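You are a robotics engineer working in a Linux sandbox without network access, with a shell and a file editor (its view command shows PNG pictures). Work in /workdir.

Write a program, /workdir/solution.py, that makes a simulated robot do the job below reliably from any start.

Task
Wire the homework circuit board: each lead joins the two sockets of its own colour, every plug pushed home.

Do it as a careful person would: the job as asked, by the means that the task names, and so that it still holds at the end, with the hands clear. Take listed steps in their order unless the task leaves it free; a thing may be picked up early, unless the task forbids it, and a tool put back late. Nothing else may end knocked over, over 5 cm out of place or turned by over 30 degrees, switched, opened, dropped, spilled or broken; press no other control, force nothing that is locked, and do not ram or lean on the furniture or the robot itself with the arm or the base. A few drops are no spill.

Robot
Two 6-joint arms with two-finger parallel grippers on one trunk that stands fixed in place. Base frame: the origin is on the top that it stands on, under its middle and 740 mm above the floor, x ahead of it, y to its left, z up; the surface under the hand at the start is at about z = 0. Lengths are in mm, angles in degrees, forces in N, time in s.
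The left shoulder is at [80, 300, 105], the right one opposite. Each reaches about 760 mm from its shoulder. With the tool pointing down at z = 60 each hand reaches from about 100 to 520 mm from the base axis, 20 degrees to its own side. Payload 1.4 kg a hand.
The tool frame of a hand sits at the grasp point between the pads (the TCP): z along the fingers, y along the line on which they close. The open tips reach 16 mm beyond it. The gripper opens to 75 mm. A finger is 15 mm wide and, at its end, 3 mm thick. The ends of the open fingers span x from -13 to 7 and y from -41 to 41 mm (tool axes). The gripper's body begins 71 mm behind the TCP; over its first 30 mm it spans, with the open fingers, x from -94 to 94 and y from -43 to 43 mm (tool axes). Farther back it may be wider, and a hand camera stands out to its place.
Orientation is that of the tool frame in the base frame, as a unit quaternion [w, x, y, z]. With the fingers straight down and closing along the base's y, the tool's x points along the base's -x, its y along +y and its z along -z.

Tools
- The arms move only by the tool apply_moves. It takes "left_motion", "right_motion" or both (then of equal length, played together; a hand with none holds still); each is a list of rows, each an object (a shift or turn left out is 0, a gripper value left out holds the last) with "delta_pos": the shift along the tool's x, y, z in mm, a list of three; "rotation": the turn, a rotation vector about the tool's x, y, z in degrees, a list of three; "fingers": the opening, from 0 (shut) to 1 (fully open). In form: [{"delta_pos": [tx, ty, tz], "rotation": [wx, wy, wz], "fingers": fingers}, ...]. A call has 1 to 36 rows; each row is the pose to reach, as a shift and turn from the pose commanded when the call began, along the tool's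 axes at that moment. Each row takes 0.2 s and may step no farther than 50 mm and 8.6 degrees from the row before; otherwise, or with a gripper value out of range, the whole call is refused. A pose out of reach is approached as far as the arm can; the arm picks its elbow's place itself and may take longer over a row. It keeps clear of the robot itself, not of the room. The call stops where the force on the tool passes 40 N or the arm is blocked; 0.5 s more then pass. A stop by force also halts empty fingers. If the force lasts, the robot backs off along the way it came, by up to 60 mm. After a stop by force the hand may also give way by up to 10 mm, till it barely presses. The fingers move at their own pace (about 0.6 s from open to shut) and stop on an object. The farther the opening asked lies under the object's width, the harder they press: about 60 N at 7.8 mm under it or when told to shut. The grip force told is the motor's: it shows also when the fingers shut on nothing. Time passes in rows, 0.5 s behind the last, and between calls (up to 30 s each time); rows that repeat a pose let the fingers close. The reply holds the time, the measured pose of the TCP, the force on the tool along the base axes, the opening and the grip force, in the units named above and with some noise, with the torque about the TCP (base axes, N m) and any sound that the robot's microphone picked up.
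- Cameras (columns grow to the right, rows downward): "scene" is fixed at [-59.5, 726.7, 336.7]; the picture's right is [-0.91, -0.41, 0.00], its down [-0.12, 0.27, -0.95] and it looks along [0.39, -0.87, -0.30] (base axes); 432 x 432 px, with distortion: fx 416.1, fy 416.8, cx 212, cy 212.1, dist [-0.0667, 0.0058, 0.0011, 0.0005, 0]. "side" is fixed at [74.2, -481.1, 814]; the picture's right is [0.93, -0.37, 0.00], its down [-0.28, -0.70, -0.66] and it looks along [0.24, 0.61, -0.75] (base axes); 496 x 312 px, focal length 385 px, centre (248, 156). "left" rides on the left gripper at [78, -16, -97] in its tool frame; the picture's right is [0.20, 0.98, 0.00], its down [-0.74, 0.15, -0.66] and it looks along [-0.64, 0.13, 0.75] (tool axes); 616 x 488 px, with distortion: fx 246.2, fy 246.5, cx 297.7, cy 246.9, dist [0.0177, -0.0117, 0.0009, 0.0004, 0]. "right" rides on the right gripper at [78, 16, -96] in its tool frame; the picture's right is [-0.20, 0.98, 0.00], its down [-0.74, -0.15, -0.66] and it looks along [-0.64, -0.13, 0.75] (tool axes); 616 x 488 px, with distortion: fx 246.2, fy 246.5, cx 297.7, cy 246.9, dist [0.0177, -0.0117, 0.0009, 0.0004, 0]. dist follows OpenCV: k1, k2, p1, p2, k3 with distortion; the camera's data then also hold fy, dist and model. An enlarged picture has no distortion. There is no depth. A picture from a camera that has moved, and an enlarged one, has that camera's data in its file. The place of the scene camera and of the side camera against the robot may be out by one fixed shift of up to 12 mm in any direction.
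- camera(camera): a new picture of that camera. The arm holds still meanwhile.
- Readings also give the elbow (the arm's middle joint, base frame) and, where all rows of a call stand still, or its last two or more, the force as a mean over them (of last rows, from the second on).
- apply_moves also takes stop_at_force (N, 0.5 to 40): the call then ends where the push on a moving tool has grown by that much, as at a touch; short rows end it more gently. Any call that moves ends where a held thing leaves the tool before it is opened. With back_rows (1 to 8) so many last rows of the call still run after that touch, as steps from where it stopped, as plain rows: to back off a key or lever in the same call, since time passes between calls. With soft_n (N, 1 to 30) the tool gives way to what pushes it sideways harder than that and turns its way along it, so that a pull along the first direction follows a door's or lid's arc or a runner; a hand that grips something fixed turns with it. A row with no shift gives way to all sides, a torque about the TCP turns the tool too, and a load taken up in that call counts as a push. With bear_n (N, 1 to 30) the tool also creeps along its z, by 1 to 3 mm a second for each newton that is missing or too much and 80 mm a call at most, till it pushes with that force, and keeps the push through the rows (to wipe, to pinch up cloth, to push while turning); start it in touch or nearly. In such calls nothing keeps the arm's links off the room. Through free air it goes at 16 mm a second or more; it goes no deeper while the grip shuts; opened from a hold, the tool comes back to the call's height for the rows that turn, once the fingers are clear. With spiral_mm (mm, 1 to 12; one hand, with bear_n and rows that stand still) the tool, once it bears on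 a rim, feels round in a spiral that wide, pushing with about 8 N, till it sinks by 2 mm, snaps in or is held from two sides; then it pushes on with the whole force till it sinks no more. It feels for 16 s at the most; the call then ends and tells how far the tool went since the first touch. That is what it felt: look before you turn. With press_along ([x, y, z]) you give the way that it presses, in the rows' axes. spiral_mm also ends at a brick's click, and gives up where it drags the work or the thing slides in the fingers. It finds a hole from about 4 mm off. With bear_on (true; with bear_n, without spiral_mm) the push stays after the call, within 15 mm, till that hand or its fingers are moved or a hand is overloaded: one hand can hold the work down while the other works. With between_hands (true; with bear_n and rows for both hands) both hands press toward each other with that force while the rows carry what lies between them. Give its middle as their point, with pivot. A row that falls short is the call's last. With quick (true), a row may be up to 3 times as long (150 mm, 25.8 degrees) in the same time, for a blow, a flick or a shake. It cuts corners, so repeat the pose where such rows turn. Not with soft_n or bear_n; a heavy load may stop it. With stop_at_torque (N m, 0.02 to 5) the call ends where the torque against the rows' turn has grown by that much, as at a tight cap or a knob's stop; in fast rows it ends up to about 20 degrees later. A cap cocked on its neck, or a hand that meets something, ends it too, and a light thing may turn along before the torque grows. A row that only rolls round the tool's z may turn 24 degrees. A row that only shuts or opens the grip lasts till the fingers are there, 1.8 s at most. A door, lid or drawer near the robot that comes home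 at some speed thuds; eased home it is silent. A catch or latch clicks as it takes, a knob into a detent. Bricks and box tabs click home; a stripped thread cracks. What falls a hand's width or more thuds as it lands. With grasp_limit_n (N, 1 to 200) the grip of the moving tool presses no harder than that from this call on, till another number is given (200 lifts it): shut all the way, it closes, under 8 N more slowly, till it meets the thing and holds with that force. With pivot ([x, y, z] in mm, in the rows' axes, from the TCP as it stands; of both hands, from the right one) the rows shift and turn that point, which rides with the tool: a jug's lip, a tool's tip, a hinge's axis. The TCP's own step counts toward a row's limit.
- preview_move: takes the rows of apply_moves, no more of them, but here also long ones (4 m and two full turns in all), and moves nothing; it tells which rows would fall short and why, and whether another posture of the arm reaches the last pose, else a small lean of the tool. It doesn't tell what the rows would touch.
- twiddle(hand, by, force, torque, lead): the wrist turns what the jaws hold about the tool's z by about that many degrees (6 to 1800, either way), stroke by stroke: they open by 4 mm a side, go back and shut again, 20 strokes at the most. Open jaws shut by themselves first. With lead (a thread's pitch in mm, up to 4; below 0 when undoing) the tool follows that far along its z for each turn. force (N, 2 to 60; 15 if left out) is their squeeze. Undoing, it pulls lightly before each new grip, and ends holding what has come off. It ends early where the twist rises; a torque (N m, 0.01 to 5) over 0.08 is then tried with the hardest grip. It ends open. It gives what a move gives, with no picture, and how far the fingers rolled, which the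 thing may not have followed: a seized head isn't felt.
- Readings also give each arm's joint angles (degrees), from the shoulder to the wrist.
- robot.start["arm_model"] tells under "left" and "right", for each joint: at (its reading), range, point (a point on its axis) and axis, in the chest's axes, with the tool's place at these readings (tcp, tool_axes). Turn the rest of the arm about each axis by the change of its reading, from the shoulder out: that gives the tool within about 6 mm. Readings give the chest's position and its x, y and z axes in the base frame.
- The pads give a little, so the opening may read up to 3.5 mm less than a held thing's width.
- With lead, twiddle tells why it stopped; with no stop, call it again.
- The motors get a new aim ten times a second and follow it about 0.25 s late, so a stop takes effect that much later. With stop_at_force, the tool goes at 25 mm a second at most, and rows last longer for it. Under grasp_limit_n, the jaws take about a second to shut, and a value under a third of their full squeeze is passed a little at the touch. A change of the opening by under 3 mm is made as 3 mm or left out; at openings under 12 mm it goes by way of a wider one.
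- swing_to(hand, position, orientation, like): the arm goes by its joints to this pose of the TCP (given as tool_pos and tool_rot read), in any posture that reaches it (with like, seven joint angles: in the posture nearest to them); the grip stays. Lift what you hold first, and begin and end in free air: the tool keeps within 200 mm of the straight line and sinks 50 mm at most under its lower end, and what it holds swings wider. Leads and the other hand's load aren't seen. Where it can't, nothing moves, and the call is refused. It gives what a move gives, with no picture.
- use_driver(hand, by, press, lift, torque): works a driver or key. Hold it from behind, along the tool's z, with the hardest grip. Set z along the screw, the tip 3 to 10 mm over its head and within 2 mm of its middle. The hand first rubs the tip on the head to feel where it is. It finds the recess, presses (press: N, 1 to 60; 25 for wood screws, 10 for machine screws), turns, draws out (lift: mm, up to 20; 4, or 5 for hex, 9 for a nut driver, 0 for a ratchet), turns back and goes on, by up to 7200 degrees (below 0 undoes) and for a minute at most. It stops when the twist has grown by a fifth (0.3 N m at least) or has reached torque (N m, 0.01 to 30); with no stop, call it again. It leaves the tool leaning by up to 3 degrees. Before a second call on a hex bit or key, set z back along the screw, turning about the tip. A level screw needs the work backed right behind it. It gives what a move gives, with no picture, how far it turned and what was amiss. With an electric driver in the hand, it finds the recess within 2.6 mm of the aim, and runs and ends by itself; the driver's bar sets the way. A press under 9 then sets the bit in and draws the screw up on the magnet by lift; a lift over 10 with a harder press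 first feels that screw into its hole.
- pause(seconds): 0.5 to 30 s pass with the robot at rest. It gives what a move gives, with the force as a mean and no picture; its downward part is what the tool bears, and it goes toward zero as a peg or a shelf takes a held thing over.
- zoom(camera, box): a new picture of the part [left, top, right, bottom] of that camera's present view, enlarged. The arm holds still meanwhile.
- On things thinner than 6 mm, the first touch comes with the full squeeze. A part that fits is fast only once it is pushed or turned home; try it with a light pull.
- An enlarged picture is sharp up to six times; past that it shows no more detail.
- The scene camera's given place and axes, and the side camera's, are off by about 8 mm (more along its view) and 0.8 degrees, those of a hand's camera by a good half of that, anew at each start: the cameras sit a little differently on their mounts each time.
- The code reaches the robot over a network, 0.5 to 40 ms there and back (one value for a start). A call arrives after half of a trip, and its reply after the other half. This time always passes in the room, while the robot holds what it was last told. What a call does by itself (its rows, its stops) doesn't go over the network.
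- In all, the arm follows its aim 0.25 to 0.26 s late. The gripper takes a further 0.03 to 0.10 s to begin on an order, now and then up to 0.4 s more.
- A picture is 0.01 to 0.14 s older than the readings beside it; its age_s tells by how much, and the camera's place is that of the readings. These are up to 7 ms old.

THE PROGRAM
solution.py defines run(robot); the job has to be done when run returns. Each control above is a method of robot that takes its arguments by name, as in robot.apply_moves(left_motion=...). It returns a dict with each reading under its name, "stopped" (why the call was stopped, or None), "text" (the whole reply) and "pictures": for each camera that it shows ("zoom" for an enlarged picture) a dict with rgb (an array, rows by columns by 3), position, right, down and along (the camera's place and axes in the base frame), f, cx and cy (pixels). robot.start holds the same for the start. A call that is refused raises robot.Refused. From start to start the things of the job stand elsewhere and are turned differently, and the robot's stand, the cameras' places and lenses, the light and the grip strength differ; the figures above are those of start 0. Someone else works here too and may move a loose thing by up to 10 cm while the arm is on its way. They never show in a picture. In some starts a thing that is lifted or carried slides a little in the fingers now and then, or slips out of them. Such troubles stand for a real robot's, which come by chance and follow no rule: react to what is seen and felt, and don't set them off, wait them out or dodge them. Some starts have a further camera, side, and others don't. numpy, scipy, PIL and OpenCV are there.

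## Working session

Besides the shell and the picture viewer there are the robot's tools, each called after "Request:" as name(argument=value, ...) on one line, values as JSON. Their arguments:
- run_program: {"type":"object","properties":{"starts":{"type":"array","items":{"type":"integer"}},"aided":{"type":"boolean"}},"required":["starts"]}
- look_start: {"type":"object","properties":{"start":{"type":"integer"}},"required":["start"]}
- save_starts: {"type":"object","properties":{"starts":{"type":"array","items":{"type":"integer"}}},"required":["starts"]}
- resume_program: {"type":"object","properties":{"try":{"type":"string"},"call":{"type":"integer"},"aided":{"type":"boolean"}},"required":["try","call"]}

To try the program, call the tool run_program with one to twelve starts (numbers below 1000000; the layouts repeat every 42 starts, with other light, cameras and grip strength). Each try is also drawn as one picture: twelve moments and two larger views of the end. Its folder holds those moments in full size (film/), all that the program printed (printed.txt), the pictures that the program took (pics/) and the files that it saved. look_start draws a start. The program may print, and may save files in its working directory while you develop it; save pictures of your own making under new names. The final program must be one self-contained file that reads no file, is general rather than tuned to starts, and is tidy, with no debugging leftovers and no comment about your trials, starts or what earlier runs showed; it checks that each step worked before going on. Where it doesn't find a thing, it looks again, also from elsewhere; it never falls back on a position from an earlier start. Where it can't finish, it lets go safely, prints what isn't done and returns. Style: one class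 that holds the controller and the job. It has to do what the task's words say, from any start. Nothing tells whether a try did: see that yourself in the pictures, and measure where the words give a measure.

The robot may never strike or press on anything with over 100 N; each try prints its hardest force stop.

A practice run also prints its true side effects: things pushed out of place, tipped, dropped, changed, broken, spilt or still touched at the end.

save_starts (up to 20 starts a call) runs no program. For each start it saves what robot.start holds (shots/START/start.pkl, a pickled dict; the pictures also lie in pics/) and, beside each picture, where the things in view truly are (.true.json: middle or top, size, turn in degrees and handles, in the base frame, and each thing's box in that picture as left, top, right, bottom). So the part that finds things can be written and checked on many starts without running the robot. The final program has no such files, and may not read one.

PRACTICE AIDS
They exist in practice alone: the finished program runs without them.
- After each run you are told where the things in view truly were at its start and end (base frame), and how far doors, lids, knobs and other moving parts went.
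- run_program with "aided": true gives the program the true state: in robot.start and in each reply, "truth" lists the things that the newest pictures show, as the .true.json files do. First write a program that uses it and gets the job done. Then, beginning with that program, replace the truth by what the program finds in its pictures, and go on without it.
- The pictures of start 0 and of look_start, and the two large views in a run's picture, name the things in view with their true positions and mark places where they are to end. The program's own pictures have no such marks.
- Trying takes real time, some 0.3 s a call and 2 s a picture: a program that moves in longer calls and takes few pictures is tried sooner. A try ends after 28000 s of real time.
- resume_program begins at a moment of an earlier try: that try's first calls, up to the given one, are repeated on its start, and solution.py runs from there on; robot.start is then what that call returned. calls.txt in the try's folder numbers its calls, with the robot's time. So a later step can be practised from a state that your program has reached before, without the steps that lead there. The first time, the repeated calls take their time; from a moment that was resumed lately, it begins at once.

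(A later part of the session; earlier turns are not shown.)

```bash
cd /workdir && cat src/50_plugs.py && cat src/60_find.py
```

```text
    # ------------------------------------------------------------------ seeing plugs

    def hidden(self, view, board=True):
        """The pixels taken up by the hand's own fingers, and by the board and the other arm."""
        pos, rot = view.tool
        pad = self.FINGER_OUTLINE[:5]
        root = np.array([(6, 0, -10.5), (6, 7.2, -10.5), (-29.2, 0, -14), (-29.2, 8, -14), (6, 0, -52), (6, 26, -52),
                         (-60, 0, -45), (-60, 45, -45)])
        solids = [pos + ((part + (0, view.opening / 2, 0)) * (1, side, 1)) @ rot.T
                  for part in (pad, root) for side in (-1, 1)]
        solids.append(pos + self.corners((-95, -80, -71), (0, 80, -56)) @ rot.T)
        if board:
            origin, axes = self.panel()
            boxes = [((0, -171, -44), (100, 171, 37))] + self.FITTINGS + self.plug_boxes()
            solids += [origin + self.corners(low, high) @ axes.T for low, high in boxes]
            other = self.other(view.hand)
            solids += [centre + self.corners([-radius] * 3, [radius] * 3)
                       for centre, radius in zip(*self.arm_balls(other, self.joints(other)))]
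        mask = np.zeros(view.rgb.shape[:2], np.uint8)
        for solid in solids:
            local = (np.linspace(solid[:, None], solid, 8).reshape(-1, 3) - view.origin) @ view.axes
            local = local[local[:, 2] > 0.3 * np.linalg.norm(local, axis=1)]
            if len(local) > 2:
                cv2.fillConvexPoly(mask, cv2.convexHull(np.int32(self.pixels(view, local))), 1)
        return cv2.dilate(mask, np.ones((int(view.lens[0, 0] / 60),) * 2, np.uint8)) > 0

    @staticmethod
    def corners(low, high):
        return np.array(np.meshgrid(*zip(low, high)), float).reshape(3, -1).T

    def paint(self, view, distance, board=True):
        """Gives a view maps of how much each pixel looks like each lead (0 to 1), and of what is hidden."""
        scale = view.lens[0, 0] / distance
        log = cv2.GaussianBlur(view.log, (0, 0), 0.5 + 0.12 * scale)
        tint, hidden, window = self.tint(log)[..., :2], self.hidden(view, board), (int(26 * scale) | 1,) * 2
        dark = cv2.morphologyEx(np.where(hidden, 0, log[..., 0]), cv2.MORPH_CLOSE, np.ones(window)) - log[..., 0]
        pale = ~hidden & (np.abs(tint - (0.1, -0.2)) < 0.3).all(-1) & (dark < 0.4)
        weight = pale.astype(np.float32)[..., None] + np.zeros(2, np.float32)
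        usual = np.median(tint[pale], axis=0) if pale.any() else np.zeros(2, np.float32)
        ground = (cv2.blur(tint * weight, window) + 0.05 * usual) / (cv2.blur(weight, window) + 0.05)
        red, blue = np.moveaxis(tint - ground, -1, 0)
        maps = {"yellow": (-blue - 0.18) / 0.5, "red": (red - 0.3) / 0.55, "blue": (blue - red - 0.4) / 0.8}
        maps = {name: np.clip(level, 0, 1) for name, level in maps.items()}
        # Black plastic is greyer than a shadow on the table, as well as darker.
        black = np.minimum((dark + 4 * np.minimum(blue - red, 0.25) - 0.55) / 0.9, (dark - 0.15) / 0.4)
        coloured = cv2.dilate(sum(maps.values()), np.ones((2 * int(1 + 0.3 * scale) + 1,) * 2))
        maps["black"] = np.clip(black, 0, 1) * np.clip(1.3 - 3 * coloured, 0, 1)
        glint = cv2.getStructuringElement(cv2.MORPH_ELLIPSE, (int(3.5 * scale) | 1,) * 2)
        view.maps = {name: cv2.morphologyEx(level, cv2.MORPH_CLOSE, glint) for name, level in maps.items()}
        view.smooth = log
        view.hidden, view.pale = hidden.astype(np.float32), pale.astype(np.float32)
        return view

    def silhouette(self, centre, axis, eye):
        """Points on the outline of barrels as seen from the eye, and the outward directions there."""
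        side = self.unit(np.cross(axis, eye - centre))[..., None, :]
        axis, centre = axis[..., None, :], centre[..., None, :]
        near = np.cross(side, axis)
        along = np.linspace(-12, 12, 9)[:, None]
        points = [centre + along * axis + sign * self.RADIUS * side for sign in (-1, 1)]
        normals = [sign * side + 0 * along for sign in (-1, 1)]
        for end, angles in ((self.FRONT, np.linspace(-60, 60, 7)), (self.REAR, [-66, -54, -42, 42, 54, 66])):
            angles = np.radians(angles)[:, None]
            sight = self.unit(eye - centre - end * axis)
            facing = (sight * axis).sum(-1, keepdims=True) * np.sign(end)
            bulge = -near * np.where(facing > 0, 1, -1)
            points.append(centre + end * axis + (self.RADIUS - 0.3) * (np.sin(angles) * side + np.cos(angles) * bulge))
            normals.append(self.unit(np.sin(angles) * np.abs(facing) * side
                                     + np.cos(angles) * np.sign(end) * np.cross(sight, side)))
        return np.concatenate(points, -2), np.concatenate(normals, -2)

    def level(self, view, colour, points):
        """How much the view shows a colour at these points, and whether it can tell."""
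        pixels = self.project(view, points)
        return self.sample(view.maps[colour], pixels), self.inside(view, pixels) & (self.sample(view.hidden, pixels) < 0.5)

    def plug_score(self, view, colour, centre, axis):
        """How well plugs at these poses match the view: outline, filling, and a cord at the rear alone."""
        outline = self.outline_score(view, colour, centre, axis)
        side = self.unit(np.cross(axis, view.origin - centre))
        ends = []
        for sign in (-1, 1):
            strip = centre[..., None, None, :] + (sign * np.array([18, 21, 25, 30, 36, 42])[:, None, None] * axis[..., None, None, :]
                                                  + np.arange(-3, 4, 1.5)[:, None] * side[..., None, None, :])
            level, seen = self.level(view, colour, strip)
            ends.append(np.where(seen, level, 0.4).max(-1).mean(-1))
        return outline + 0.3 * (ends[0] - ends[1]), ends[0] - ends[1]

    def fit_plug(self, view, colour, place, spread, reaches=(4.0, 2.5, 1.5)):
        """Fits a barrel's outline. Place gives its centre and axis from parameters whose spread is known."""
        change, prior = np.zeros(len(spread)), np.diag(np.array(spread, float) ** -2)
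        for reach in reaches:
            points, normals = self.silhouette(*place(change), view.origin)
            offsets = np.linspace(-reach - 0.8, reach + 0.8, 2 * int(5 * reach) + 9)
            levels, seen = self.level(view, colour, points[:, None] + offsets[:, None] * normals[:, None])
            drop = (levels[:, :-8] - levels[:, 8:]) * seen[:, :-8] * seen[:, 8:]
            drop *= 1 - 0.3 * np.abs(offsets[4:-4]) / reach
            close = np.abs(np.arange(drop.shape[1]) - drop.argmax(1)[:, None]) <= 6
            weights = np.maximum(drop - 0.6 * drop.max(1, keepdims=True), 0) * close + 1e-9
            sights = self.unit(points + (weights @ offsets[4:-4] / weights.sum(1))[:, None] * normals - view.origin)
            across = self.unit(normals - sights * (normals * sights).sum(1, keepdims=True))
            found = drop.max(1) > 0.2
            for step in range(3):
                miss, jac = self.jacobian(lambda c: ((self.silhouette(*place(c), view.origin)[0] - view.origin)
                                                     * across).sum(1), change)
                weights = 4 * found / (1 + (miss / max(0.6, reach / (1 + step))) ** 2) ** 2
                information = jac.T @ (jac * weights[:, None]) + prior
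                change -= np.linalg.solve(information, jac.T @ (weights * miss) + prior @ change)
        centre, axis = place(change)
        return SimpleNamespace(colour=colour, centre=centre, axis=axis, change=change, cov=np.linalg.inv(information),
                               support=(found & (np.abs(miss) < 0.9)).mean(), visible=seen[:, seen.shape[1] // 2].mean())

    def fit_lying(self, view, colour, centre, axis):
        """Fits a plug that lies on the table, or on a cord, near this pose."""
        heading, start = self.bearing(axis), np.r_[centre[:2], self.RADIUS]

        def place(change):
            return start + change[:3], self.unit(self.towards(heading + change[3]) + self.UP * np.radians(change[4]))

        return self.fit_plug(view, colour, place, (10, 10, 0.7, 20, 1.5))

    def spot_plugs(self, view, colours=None):
        """All plugs that lie on the table in a view."""
        found = []
        unfit = (self.unit(view.origin - self.table_grid)[..., 2] < 0.33) | (self.foot_distance(self.table_grid) < 12)
        for colour in colours or view.maps:
            level, seen = self.level(view, colour, self.table_grid + (0, 0, self.RADIUS))
            depth = cv2.distanceTransform(np.uint8(seen & (level > 0.4)), cv2.DIST_L2, 5) * self.CELL
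            depth[unfit] = 0
            for _ in range(8):
                cell = np.unravel_index(depth.argmax(), depth.shape)
                if depth[cell] < 4.0:
                    break
                seed = self.table_grid[cell] + (0, 0, self.RADIUS)
                axes = self.towards(np.arange(0.0, 360, 10))[:, None, None]
                centres = seed + np.arange(-12, 13, 2)[:, None, None] * axes + np.arange(-3, 4, 1.5)[:, None] * np.cross(self.UP, axes)
                axes = np.broadcast_to(axes, centres.shape)
                best = np.unravel_index(self.plug_score(view, colour, centres, axes)[0].argmax(), centres.shape[:-1])
                plug = self.fit_lying(view, colour, centres[best], axes[best])
                plug.score, plug.lead = self.plug_score(view, colour, plug.centre, plug.axis)
                ring = self.project(view, plug.centre + 24 * self.towards(np.arange(0.0, 360, 15)))
                good = (plug.score > 0.5 and plug.support > max(0.45, 0.6 * plug.visible)
                        and self.sample(view.pale + 0.5 * view.hidden, ring).mean() > 0.3)
                depth[np.linalg.norm(self.table_grid[..., :2] - seed[:2], axis=-1) < 7] = 0
                if good and all(self.segment_distance(plug.centre, other, -14, 14) > 9 for other in found):
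                    depth[self.segment_distance(self.table_grid + (0, 0, self.RADIUS), plug, -18, 18) < 8] = 0
                    plug.range = np.linalg.norm(plug.centre - view.origin) ** 2 / view.origin[2] / view.lens[0, 0]
                    found.append(plug)
        return found

    def tip(self, plug):
        return plug.centre + self.TIP * plug.axis

    @staticmethod
    def segment_distance(points, plug, rear, front):
        """Distance from points to a stretch of a plug's axis."""
        along = np.clip((points - plug.centre) @ plug.axis, rear, front)
        return np.linalg.norm(points - plug.centre - along[..., None] * plug.axis, axis=-1)

    # ------------------------------------------------------------------ finding plugs

    def overlook(self, point, height=150.0, whim=0.0):
        """Takes a camera to where it looks steeply down on a point, and gives its view. Whim varies the stand."""
        heading, tilt, lower, ahead = self.combinations(range(-150, 151, 15), (3, 12), (0, 25, 50), (55, 85, 120))
        rot = self.attitude(heading, tilt)
        pos = point * (1, 1, 0) - ahead[:, None] * self.towards(heading) - rot @ (78, 0, -97) * (1, 1, 0)
        pos[:, 2] = height - lower
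        costs = (np.abs(heading - self.state[-1]) / 60 + tilt / 15 + lower / 40 + np.abs(ahead - 85) / 60
                 + whim * self.dice.random(len(tilt)))
        costs = np.where(self.clearance(pos, rot, self.FULL_OPENING) > 18, costs, np.inf)
        costs = [np.where(self.solve(hand, pos, rot)[1] > 4, costs + 0.8 * self.parked(hand), np.inf)
                 for hand in self.HANDS]
        side, best = np.unravel_index(np.argmin(costs), np.shape(costs))
        if not np.isfinite(costs[side][best]):
            return None
        hand = self.HANDS[side]
        self.park(self.other(hand))
        route = self.route_to(hand, self.solve(hand, pos[best], rot[best])[0], 100.0)
        if route is None:
            return None
        self.follow(hand, route, opening=self.FULL_OPENING)
        view = self.snap(hand)
        self.loosen_panel(2.0, 0.7)
        self.see_panel(view)
        return view

    def note_table(self, view):
        """Renews the map of the table and the hints at plugs wherever a view shows the table well."""
        self.paint(view, view.origin[2])

        def shown(points):
            return self.level(view, "black", points)[1] & (self.unit(view.origin - points)[..., 2] > 0.55)

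        levels = [self.level(view, colour, self.table_grid + 2 * self.UP)[0] for colour in view.maps]
        self.mess = np.where(shown(self.table_grid), np.max(levels, axis=0), self.mess)
        found = self.spot_plugs(view)
        self.hints = found + [hint for hint in self.hints if not shown(hint.centre[None])[0] and not any(
            plug.colour == hint.colour and np.linalg.norm(plug.centre - hint.centre) < 20 for plug in found)]
        return found

    def inspect(self, hand, hint, reach=55.0):
        """The plug that a close look shows near a hint, or None."""
        view = self.close_look(hand, hint.centre, reach)
        plugs = [plug for plug in self.spot_plugs(view, [hint.colour])
                 if plug.score > 0.65 and np.linalg.norm(plug.centre - hint.centre) < 28]
        plug = min(plugs, key=lambda plug: np.linalg.norm(plug.centre - hint.centre), default=None)
        if plug:
            plug.view = view
        return plug

    def search_points(self):
        """Places to look down on, one after another, so that the whole table is seen."""
        origin, axes = self.panel()
        before = [origin + axes @ (-120, along, 0) for along in (90, -110)]
        beside = [origin + axes @ (30, along, 0) for along in (260, -260)]
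        spread = [(200, 180, 0), (230, -90, 0), (300, 350, 0), (330, -240, 0), (110, 110, 0), (110, -110, 0)]
        return before + [np.array(point, float) for point in spread] + beside

    def find_plugs(self, colour):
        """Looks round till it has seen loose plugs of a colour from close by."""
        points, visited = self.search_points(), []
        while True:
            hinted = [hint for hint in self.hints if hint.colour == colour
                      and sum(np.linalg.norm(hint.centre - seen) < 45 for seen in visited) < 2]
            hint = max(hinted, key=lambda hint: hint.score, default=None)
            if not (hint or points):
                raise self.Trouble(f"no loose {colour} plug is to be seen")
            visited.append(hint.centre if hint else points.pop(0) * (1, 1, 0))
            view = self.overlook(visited[-1], whim=min(len(visited) - 1 + self.setbacks[colour], 3) / 2)
            if view is None:
                continue
            near = [seen for seen in self.note_table(view)
                    if seen.colour == colour and self.unit(view.origin - seen.centre)[2] > 0.7]
            if hint and all(np.linalg.norm(seen.centre - hint.centre) > 28 for seen in near):
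                near.append(hint)
            plugs = [self.inspect(view.hand, seen) for seen in sorted(near, key=lambda seen: -seen.score)[:4]]
            self.hints = [old for old in self.hints if not any(old is seen for seen in near)]
            plugs = sorted(filter(None, plugs), key=lambda plug: -plug.score)[:len(self.free_sockets(colour))]
            self.hints += plugs
            if plugs:
                return plugs

    def outline_score(self, view, colour, centres, axes):
        """How well the outlines of barrels at these poses match the view."""
        points, normals = self.silhouette(centres, axes, view.origin)
        inner, seen = self.level(view, colour, points - 1.8 * normals)
        outer, free = self.level(view, colour, points + 1.8 * normals)
        return np.where(seen & free, inner - outer, 0.3).mean(-1)

    def rim_contrast(self, view, centres, axes, angles):
        """How sharply the picture changes across the rims of barrel ends, at angles from the side toward the camera."""
        side = self.unit(np.cross(axes, view.origin - centres))[..., None, :]
        angles = np.radians(angles)[:, None]
        outward = np.cos(angles) * np.cross(side, axes[..., None, :]) + np.sin(angles) * side
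        inner, outer = (self.sample(view.smooth, self.project(view, centres[..., None, :] + radius * outward))
                        for radius in (self.RADIUS - 0.45, self.RADIUS + 0.25))
        step = np.linalg.norm(inner - outer, axis=-1)
        return (step / (step + 0.25)).mean(-1)

    def see_held(self, grip):
        """Measures how the plug lies between the fingers. Gives how far its pin was off the expected place."""
        pos, rot = self.pose(grip.hand)
        view = self.close_look(grip.hand, pos + rot @ grip.centre, 26.0, board=False)
        pos, rot = view.tool
        axis, side, tip = rot @ grip.axis, rot[:, 1], self.tip(grip)
        rear = expected = pos + rot @ grip.centre + self.REAR * axis
        sight = self.unit(rear - view.origin)
        ways = np.array([self.unit(np.cross(sight, side)), side, sight])
        for steps in ((np.arange(-9, 9, 0.3), np.arange(-1.8, 1.9, 0.3), (-3, 0, 3)),
                      (np.arange(-0.4, 0.41, 0.1), np.arange(-0.4, 0.41, 0.1), range(-2, 3))):
            trials = rear + np.stack(self.combinations(*steps), -1) @ ways
            doubt = 0.012 * np.linalg.norm((trials - expected) @ ways.T / (2.5, 1, 2.5), axis=1)
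            rear = trials[(self.rim_contrast(view, trials, axis, np.arange(-150, 151, 10)) - doubt).argmax()]
        if grip.edges and abs((rear - expected) @ ways[0]) < 0.6:
            rear = expected
        else:
            grip.edges = []
        # The front end is the first sharp edge along the barrel's back that stays put from look to look.
        axes = self.turn(np.outer(np.arange(-7, -48, -0.25), side)) @ self.unit(sight - side * (sight @ side))
        contrast = self.rim_contrast(view, rear + (self.FRONT - self.REAR) * axes, axes, np.arange(-30, 31, 5))
        grip.edges.append(contrast - np.r_[contrast[:8], contrast[:-8]])
        sharpness = (np.mean(grip.edges, axis=0) + np.median(grip.edges, axis=0)) / 2
        passed = np.r_[np.zeros(10), np.maximum.accumulate(sharpness)[:-10]]
        doubt = 0.5 * np.linalg.norm(axes - rot @ grip.taken_axis, axis=1)
        axis = axes[(sharpness - 0.7 * np.maximum(passed, 0.12) - doubt).argmax()]
        grip.centre, grip.axis = (rear - self.REAR * axis - pos) @ rot, axis @ rot
        return np.linalg.norm(self.tip(grip) - tip)

    def standoff(self, view, panel_fit, index):
        """How far the plug in a socket stands off the panel, by a close look; None if no plug is seen."""
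        socket, axes = self.seen_socket(view, panel_fit, index), view.axes @ panel_fit.axes
        view = self.close_look(view.hand, socket - 20 * axes[:, 0], 40.0, board=False)
        gap, across, yaw = self.combinations(np.arange(-1.5, 15, 0.25), np.arange(-1, 1.1, 0.5), range(-4, 5, 2))
        axis = self.unit(axes[:, 0] + np.outer(np.radians(yaw), axes[:, 1]))
        centre = socket - (gap + self.FRONT)[:, None] * axis + np.outer(across, axes[:, 1])
        outline = self.outline_score(view, self.SOCKET_COLOURS[index], centre, axis)
        front, rear = (self.rim_contrast(view, centre + end * axis, axis, np.arange(-arc, arc + 1, 10))
                       for end, arc in ((self.FRONT, 60), (self.REAR, 130)))
        best = (outline + front + 2 * rear).argmax()
        return gap[best] if outline[best] > 0.3 else None

    def seen_socket(self, view, panel_fit, index):
        """The place of a socket as a view shows it, which is truer near the hand than the calibration is."""
        if panel_fit is None:
            return self.socket(index)
        return view.origin + view.axes @ (panel_fit.origin + panel_fit.axes @ self.SOCKETS[index])
```

```bash
cd /workdir && cat src/70_plan.py && cat src/90_job.py
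```

```text
    # ------------------------------------------------------------------ planning

    def free_sockets(self, colour):
        return [i for i, name in enumerate(self.SOCKET_COLOURS) if name == colour and i not in self.seated]

    def lead_in_fingers(self, tilt):
        """How far the middle of a gripped barrel should lie ahead of the TCP."""
        return 2.5 + 0.25 * np.clip(tilt, -15.0, self.PUSH_TILT)

    @staticmethod
    def grasp(hand, colour, centre, axis):
        """A plug in a hand's tool frame, with its axis as it was taken and the edges seen of it since."""
        return SimpleNamespace(hand=hand, colour=colour, centre=centre, axis=axis, taken_axis=axis, edges=[], index=None)

    def usual_grip(self, hand, colour):
        """A plug as it is taken for pushing."""
        rot = self.attitude(0, self.PUSH_TILT)
        centre = (self.lead_in_fingers(self.PUSH_TILT), 0, self.RADIUS - self.fingertip_depth(rot)) @ rot
        return self.grasp(hand, colour, centre, rot[0])

    def socket_pose(self, grip, socket, gap, roll, dip=0.0):
        """The tool's pose with the pin of a held plug a gap in front of a socket, dipping by an angle."""
        axes = self.panel()[1]
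        rot = self.attitude(self.state[-1], np.degrees(np.arctan2(grip.axis[2], -grip.axis[0])), roll)
        rot = self.turn(dip * axes[:, 1]) @ self.align(rot @ grip.axis, axes[:, 0]) @ rot
        return socket - gap * axes[:, 0] - rot @ self.tip(grip), rot

    def hold_options(self, hand):
        """All the ways in which a hand can press on a bare place of the board's top."""
        origin, axes = self.panel()
        spot, heading, tilt = self.combinations(range(len(self.BARE_SPOTS)), range(-120, 121, 15), range(4, 61, 8))
        spot, rot, corner = spot.astype(int), self.attitude(heading, tilt), self.FINGER_OUTLINE[2]
        pos = origin + self.BARE_SPOTS[spot] @ axes.T - rot @ corner
        gap = self.clearance(pos, rot, 0.0, body=False)
        good = (gap > 6) & (self.clearance(pos + 8 * self.UP, rot, 0.0) > 4)
        spot, tilt, pos, rot, gap = spot[good], tilt[good], pos[good], rot[good], gap[good]
        joints, room = self.solve(hand, pos, rot)
        force = np.minimum(self.strength(hand, joints, -rot[:, 2], corner), self.HOLD_FORCE)
        loaded = joints + self.strain(hand, joints, -force[:, None] * rot[:, 2], corner)
        room = np.minimum.reduce([room, self.room(hand, loaded), self.solve(hand, pos + 50 * self.UP, rot)[1] + 2])
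        cost = ((self.HOLD_FORCE - force) / 5 + tilt / 90 + np.maximum(12 - room, 0) / 10 + np.maximum(12 - gap, 0) / 5
                - self.BARE_SPOTS[spot, 0] / 30 + np.maximum(40 - joints[:, 4], 0) / 20 + 2 * self.failed_holds[hand][spot])
        good = room > 3
        return SimpleNamespace(hand=hand, spot=spot[good], rot=rot[good], joints=joints[good], loaded=loaded[good],
                               force=force[good], cost=cost[good])

    def plan_push(self, grip, index, holds):
        """The best way for one hand to push a plug into a socket while the other holds the board, or None."""
        hand, best = grip.hand, None
        for roll in (0.0, -15.0, 15.0, -30.0, 30.0):
            poses = [self.socket_pose(grip, self.socket(index), gap, roll) for gap in (self.FRONT - self.TIP, 25.0)]
            joints, room = self.solve(hand, *map(np.array, zip(*poses)))
            loaded = joints[0] + self.strain(hand, joints[0], 22.0 * grip.axis, self.tip(grip))
            room = min(room.min(), self.room(hand, loaded))
            if room < 3 or self.clearance(*poses[0], 12.0) < -4 or not len(holds.cost):
                continue
            gaps = np.min([self.arm_gap(holds.hand, mine, theirs) for mine, theirs in
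                           ((holds.joints, joints[0]), (holds.joints, joints[1]), (holds.loaded, loaded))], axis=0)
            costs = (holds.cost + np.abs(self.BARE_SPOTS[holds.spot, 1] - self.SOCKETS[index, 1]) / 60 + abs(roll) / 40
                     + np.maximum(45 - gaps, 0) / 10 + max(12 - room, 0) / 6 + np.where(gaps > 18, 0, np.inf))
            choice = costs.argmin()
            if costs[choice] < (best.cost if best else np.inf):
                best = SimpleNamespace(hand=hand, index=index, roll=roll, cost=costs[choice], holder=holds.hand,
                                       spot=holds.spot[choice], rot=holds.rot[choice], force=holds.force[choice])
        return best

    def plan_pushes(self, colour):
        """For each hand that can do it, its best push into a free socket of a colour."""
        pushes = {}
        for hand in self.HANDS:
            holds = self.hold_options(self.other(hand))
            plans = [self.plan_push(self.usual_grip(hand, colour), index, holds) for index in self.free_sockets(colour)]
            if any(plans):
                pushes[hand] = min(filter(None, plans), key=lambda plan: plan.cost)
        return pushes

    def fingertip_depth(self, rot, opening=0.0):
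        """How far the lowest fingertip lies under the TCP."""
        return opening / 2 * np.abs(rot[..., 2, 1]) - (rot[..., 2, :] @ self.FINGER_OUTLINE[:3].T).min(-1)

    def grip_pose(self, centre, heading, tilt, ahead, roll=0.0, opening=0.0):
        """The tool's pose round a lying barrel, with a fingertip on the table."""
        rot = self.attitude(heading, tilt, roll)
        height = self.fingertip_depth(rot, opening)
        aside = (self.RADIUS - height) * np.tan(np.radians(roll))
        pos = (centre - np.asarray(ahead)[..., None] * self.towards(heading)
               + aside[..., None] * self.towards(heading + 90))
        pos[..., 2] = height
        return pos, rot

    def grip_cost(self, hand, pos, rot, opening, least_gap):
        """How cramped the joints and the hand are at these grip poses and above them; infinite where too much so."""
        room = np.minimum(self.solve(hand, pos, rot)[1], self.solve(hand, pos + 45 * self.UP, rot)[1])
        gap = np.minimum(self.clearance(pos, rot, opening), self.clearance(pos + 45 * self.UP, rot, opening))
        above = (self.hull_points(pos, rot, opening)[..., 2] - self.hull[:, 3])[..., self.hull[:, 2] < -40].min(-1)
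        costs = (np.maximum(10 - room, 0) / 6 + np.maximum(10 - gap, 0) / 4
                 + np.maximum(45 - self.foot_gap(pos, rot), 0) / 20)
        return np.where((room > 3) & (gap > least_gap) & (above > 8), costs, np.inf)

    def crowding(self, plug, pos, rot, opening):
        """How much of the table that the fingertips land on and sweep is taken up by other things."""
        along, across = self.combinations(np.linspace(-2, 6, 5), (-1, -0.85, -0.7, -0.55, 0.55, 0.7, 0.85, 1))
        corner = (pos + rot @ self.FINGER_OUTLINE[2]) * (1, 1, 0) + 2 * self.UP
        side = rot[:, None, :, 1]
        points = (corner[:, None] + along[:, None] * np.cross(side, self.UP)
                  + np.multiply.outer(opening / 2 + 4, across)[..., None] * side)
        sight = self.unit(plug.view.origin - points)
        own = self.segment_distance(points + sight * (4 / sight[..., 2:]), plug, -22, 14) < 7.5
        levels = np.max([self.level(plug.view, colour, points)[0] for colour in plug.view.maps], axis=0)
        return np.where(own, 0, levels).mean(-1)

    def plan_grips(self, plug, hand, odd):
        """The ways in which a hand can take a lying plug, the best first. Odd ones are askew, or lean far."""
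        if odd:
            choices = (-25, -12, 2, 12, 22, 35, 44), 0, (19,), (-40, -20, 0, 20, 40), (-20, 0, 20)
        else:
            choices = (2, 12, 22, 30, 35, 40), (-3, 0, 2), (19, 25), 0, 0
        flip, tilt, offset, width, skew, roll = self.combinations((0, 180), *choices)
        heading, ahead = self.bearing(plug.axis) + flip + skew, self.lead_in_fingers(tilt) + offset
        opening = width + 0.4 * np.abs(skew)
        pos, rot = self.grip_pose(plug.centre, heading, tilt, ahead, roll, opening)
        direct = (flip == 0) & (tilt >= 30) & (not odd)
        costs = (self.grip_cost(hand, pos, rot, opening, 2.0) + 8 * self.crowding(plug, pos, rot, opening)
                 + np.abs(offset) / 10 + (width < 25) * 0.3 + np.abs(skew) / 40 + np.abs(roll) / 20
                 + np.where(direct, np.abs(tilt - self.PUSH_TILT) / 15, np.abs(tilt) / 40)
                 + self.dice.random(len(tilt)) * min(self.setbacks[plug.colour], 4) / 2)
        return [SimpleNamespace(hand=hand, plug=plug, flip=flip[i], skew=skew[i], tilt=tilt[i], roll=roll[i],
                                ahead=ahead[i], opening=opening[i], pose=(pos[i], rot[i]), direct=direct[i],
                                cost=costs[i], landing=None) for i in np.argsort(costs) if np.isfinite(costs[i])]

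    def landings(self, plug, pushes):
        """Free places and headings for a plug, from which a hand can take it for pushing, with their costs."""
        x, y, heading = self.combinations(range(150, 520, 35), range(-270, 430, 35), range(-120, 121, 20))
        centre = np.stack([x, y, 0 * x + self.RADIUS], -1)
        taken = cv2.dilate(np.uint8(self.mess > 0.4), np.ones((3, 3)))
        free = np.minimum(cv2.distanceTransform(1 - taken, cv2.DIST_L2, 5), 100) * self.CELL
        space = free[tuple(np.int32((centre - self.table_grid[0, 0])[:, :2].T / self.CELL))]
        origin, axes = self.panel()
        good = (self.obstacle_distance(centre) > 65) & ((centre - origin) @ axes[:, 0] < -40)
        for index in self.seated:
            if self.SOCKET_COLOURS[index] == plug.colour:
                good &= np.linalg.norm(centre - self.socket(index), axis=1) < 0.75 * self.CORD_LENGTH
        centre, heading, space = centre[good], heading[good], space[good]
        costs = np.full(len(heading), np.inf)
        for hand, push in pushes.items():
            poses = [self.grip_pose(centre, heading + spring, self.PUSH_TILT, 10.0) for spring in (-25, 25)]
            room = np.min([np.minimum(self.solve(hand, *pose)[1], self.foot_gap(*pose) / 3) for pose in poses], axis=0)
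            costs = np.minimum(costs, np.where(room > 0, np.maximum(14 - room, 0) / 6 + push.cost / 3, np.inf))
        good = np.isfinite(costs)
        costs += np.maximum(35 - space, 0) / 9 + np.linalg.norm(centre - plug.centre, axis=1) / 120
        return centre[good], heading[good], costs[good]

    def plan_landing(self, grip, landings):
        """Completes a grip with the best place where the hand can lay the plug down. Gives whether there is one."""
        centre, heading, costs = landings
        if not len(costs):
            return False
        turn = self.wrap(heading - self.bearing(grip.plug.axis))
        heading = heading + np.clip(0.2 * turn, -20, 20)        # the cord springs part of the way back
        pos, rot = self.grip_pose(centre, heading + grip.flip, grip.tilt, grip.ahead)
        costs = (costs + np.abs(turn) / 90 + self.grip_cost(grip.hand, pos, rot, 25.0, 15.0)
                 + self.dice.random(len(costs)) * min(self.setbacks[grip.plug.colour], 4) / 2)
        for best in np.argsort(costs)[:8]:
            if np.isfinite(costs[best]) and self.permitted(grip.hand, pos[best], rot[best]):
                grip.landing, grip.cost = (pos[best], rot[best]), grip.cost + costs[best]
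                return True
        return False

    def first_permitted(self, grips):
        """The first grip, of a few with different attitudes, that the robot lets its hand come down to."""
        tried = set()
        for grip in grips:
            attitude = grip.hand, id(grip.plug), grip.flip, grip.skew, grip.tilt, grip.roll
            if attitude not in tried and len(tried) < 12:
                tried.add(attitude)
                if self.permitted(grip.hand, *grip.pose):
                    return grip
        return None

    def plan(self, plugs):
        """The best grip on one of these plugs: for pushing it in if that can be, else for laying it down afresh."""
        colour = plugs[0].colour
        pushes, landings, possible = self.plan_pushes(colour), {}, []
        if not pushes:
            raise self.Trouble(f"no hand can reach a free {colour} socket")
        for odd in (False, True):
            lists = [self.plan_grips(plug, hand, odd) for plug in plugs for hand in self.HANDS]
            direct = [grip for grips in lists for grip in grips if grip.direct and grip.hand in pushes]
            best = self.first_permitted(sorted(direct, key=lambda grip: grip.cost + pushes[grip.hand].cost / 3))
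            if best:
                return best
            for grips, flip in ((grips, flip) for grips in lists for flip in (0, 180)):
                grip = self.first_permitted(grip for grip in grips if grip.flip == flip)
                if grip and id(grip.plug) not in landings:
                    landings[id(grip.plug)] = self.landings(grip.plug, pushes)
                if grip and self.plan_landing(grip, landings[id(grip.plug)]):
                    possible.append(grip)
            if possible and (odd or self.setbacks[colour] < 2):
                return min(possible, key=lambda grip: grip.cost)
        raise self.Trouble(f"no hand can take a {colour} plug where it lies")

    # ------------------------------------------------------------------ the job

    def wire(self, colour):
        """Puts one more plug of a colour into a socket, or lays it down so that this can be done next."""
        plugs = self.find_plugs(colour)
        self.confirm_board()
        grip = self.plan(plugs)
        self.pick(grip)
        if grip.landing:
            self.lay_down(*grip.landing)
            return
        for _ in range(3):
            push = self.bring_to_socket()
            if self.hold_board(push):
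                self.plug_in(push)
                self.leave_socket()
                return
            self.free_board()
        raise self.Trouble("the board cannot be held")

    def leave_socket(self):
        """Takes both hands off a plug that is in a socket, and looks at it."""
        index = self.held.index
        self.set_jaws(self.held.hand, 24.0)
        self.seated.add(index)
        self.gaps.pop(index, None)
        self.free_board()
        self.let_go()
        self.check_sockets([index])

    def press_again(self, index):
        """Takes hold of a plug that stands off its socket, and pushes it home."""
        self.seated.discard(index)
        grips = [self.usual_grip(hand, self.SOCKET_COLOURS[index]) for hand in self.HANDS]
        plans = [(self.plan_push(grip, index, self.hold_options(self.other(grip.hand))), grip) for grip in grips]
        self.seated.add(index)
        if not any(push for push, _ in plans):
            raise self.Trouble(f"no hand can reach the plug in socket {index + 1}")
        push, grip = min((plan for plan in plans if plan[0]), key=lambda plan: plan[0].cost)
        hand, gap = grip.hand, self.gaps[index] + self.FRONT - self.TIP
        self.park(push.holder)
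        pos, rot = self.socket_pose(grip, self.socket(index), gap, push.roll)
        self.travel(hand, pos + 30 * self.UP - 20 * self.panel()[1][:, 0], rot, lowest=100.0, opening=26.0)
        for rise in (14.0, 0.0, 0.0):
            socket, push.inward = self.locate_socket(hand, index)
            self.move(hand, *self.socket_pose(grip, socket + rise * self.UP, gap, push.roll), stride=8.0)
        self.set_jaws(hand, 0.0)
        self.held, grip.index = grip, index
        self.check_held()
        self.see_held(grip)
        if self.hold_board(push):
            self.push_home(push, socket)
        self.leave_socket()

    def check_sockets(self, indices):
        """Looks how far the plugs in these sockets stand off the panel, from other sides where they are hidden."""
        for aside in (0.0, 45.0, -45.0):
            point = np.mean([self.socket(i) for i in indices], axis=0) + self.panel()[1] @ (-20, aside, 0)
            view = self.overlook(point, 140.0)
            fit = view and self.fit_panel(view, *self.panel())
            if not fit:
                self.confirm_board()
            for index in indices if fit else []:
                gap = self.standoff(view, fit, index)
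                if gap is not None:
                    self.gaps[index] = min(gap, self.gaps.get(index, gap))
                elif fit.rims[index] >= 22:         # nothing hides the disc: the socket is empty
                    self.seated.discard(index)
            indices = [index for index in indices if index in self.seated and self.gaps.get(index, 99) > self.HOME_GAP]
            if not indices:
                return

    def proud_plugs(self):
        return [index for index in sorted(self.seated) if self.gaps.get(index, 0.0) > self.HOME_GAP]

    def review(self):
        """Looks at all the sockets afresh. Gives whether every plug is home."""
        self.gaps = {}
        for indices in ([0, 1, 2], [3, 4], [5, 6, 7]):
            self.check_sockets(indices)
        return len(self.seated) == len(self.SOCKETS) and not self.proud_plugs()

    def put_away(self, choosy):
        """Lays a plug that is still in a hand on the table, if choosy on a free place, or leaves it in its socket."""
        held = self.held
        if held is None:
            return
        if held.index is not None:
            self.leave_socket()
            return
        pos, rot = self.pose(held.hand)
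        if self.width(held.hand) < 2.0:
            self.expect(held.colour, pos)
            self.let_go()
            return
        plug = SimpleNamespace(colour=held.colour, centre=pos + rot @ held.centre, axis=rot @ held.axis)
        flip = 0.0 if held.axis[0] < 0 else 180.0
        tilt = np.clip(np.degrees(np.arctan(-held.axis[2] / held.axis[0])), -25.0, 42.0)
        grip = SimpleNamespace(hand=held.hand, plug=plug, flip=flip, tilt=tilt, ahead=self.lead_in_fingers(tilt),
                               cost=0.0)
        if not (choosy and self.plan_landing(grip, self.landings(plug, self.plan_pushes(held.colour)))):
            back = max(75 - self.box_distance((pos - self.panel()[0]) @ self.panel()[1], *self.BODY), 0)
            grip.landing = self.grip_pose(pos - back * self.panel()[1][:, 0], self.bearing(rot[:, 1]) - 90, tilt, 0.0)
        self.lay_down(*grip.landing)

    def recover(self):
        """Leaves both hands empty and clear after a step that failed."""
        for choosy in (True, True, False, False):
            try:
                for hand in self.HANDS:
                    self.relax(hand)
                self.free_board()
                self.put_away(choosy)
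                return
            except self.Trouble as trouble:
                print(trouble)
        if self.held:
            self.set_jaws(self.held.hand, 24.0)
            self.held = None

    def next_colour(self):
        """A lead that is half done comes first; leads that gave trouble wait."""
        order = ("black", "red", "blue", "yellow")
        wanted = [colour for colour in order if self.free_sockets(colour)]
        return min(wanted, key=lambda colour: (self.setbacks[colour] // 3, len(self.free_sockets(colour))), default=None)

    def prepare(self):
        """Calibrates the arms that are not calibrated yet."""
        for hand in self.HANDS if not self.board_known else []:
            if self.pose(hand)[0][2] < 170:
                self.leave_start(hand)
        for hand in self.HANDS[::-1]:
            if hand not in self.calibrated:
                self.park(self.other(hand))
                self.calibrate(hand)
                self.calibrated.add(hand)

    def step(self):
        """Does the next piece of the job. Gives whether all is done."""
        self.prepare()
        self.confirm_board()
        colour, proud = self.next_colour(), self.proud_plugs()
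        if proud and self.repeats[proud[0]] < 3:
            self.repeats[proud[0]] += 1
            self.press_again(proud[0])
        elif colour:
            try:
                self.wire(colour)
            except self.Trouble:
                self.setbacks[colour] += 1
                raise
        else:
            return bool(proud) or self.review()
        return False

    def run(self):
        for _ in range(self.MOST_STEPS):
            try:
                if self.step():
                    break
            except self.Trouble as trouble:
                print(trouble)
                self.recover()
        for hand in self.HANDS * 2:
            try:
                self.park(hand)
            except self.Trouble as trouble:
                print(trouble)
        for index, colour in enumerate(self.SOCKET_COLOURS):
            if index not in self.seated or index in self.proud_plugs():
                print(f"Not done: the {colour} plug is not home in socket {index + 1} from the left.")


def run(robot):
    BoardWirer(robot).run()
```

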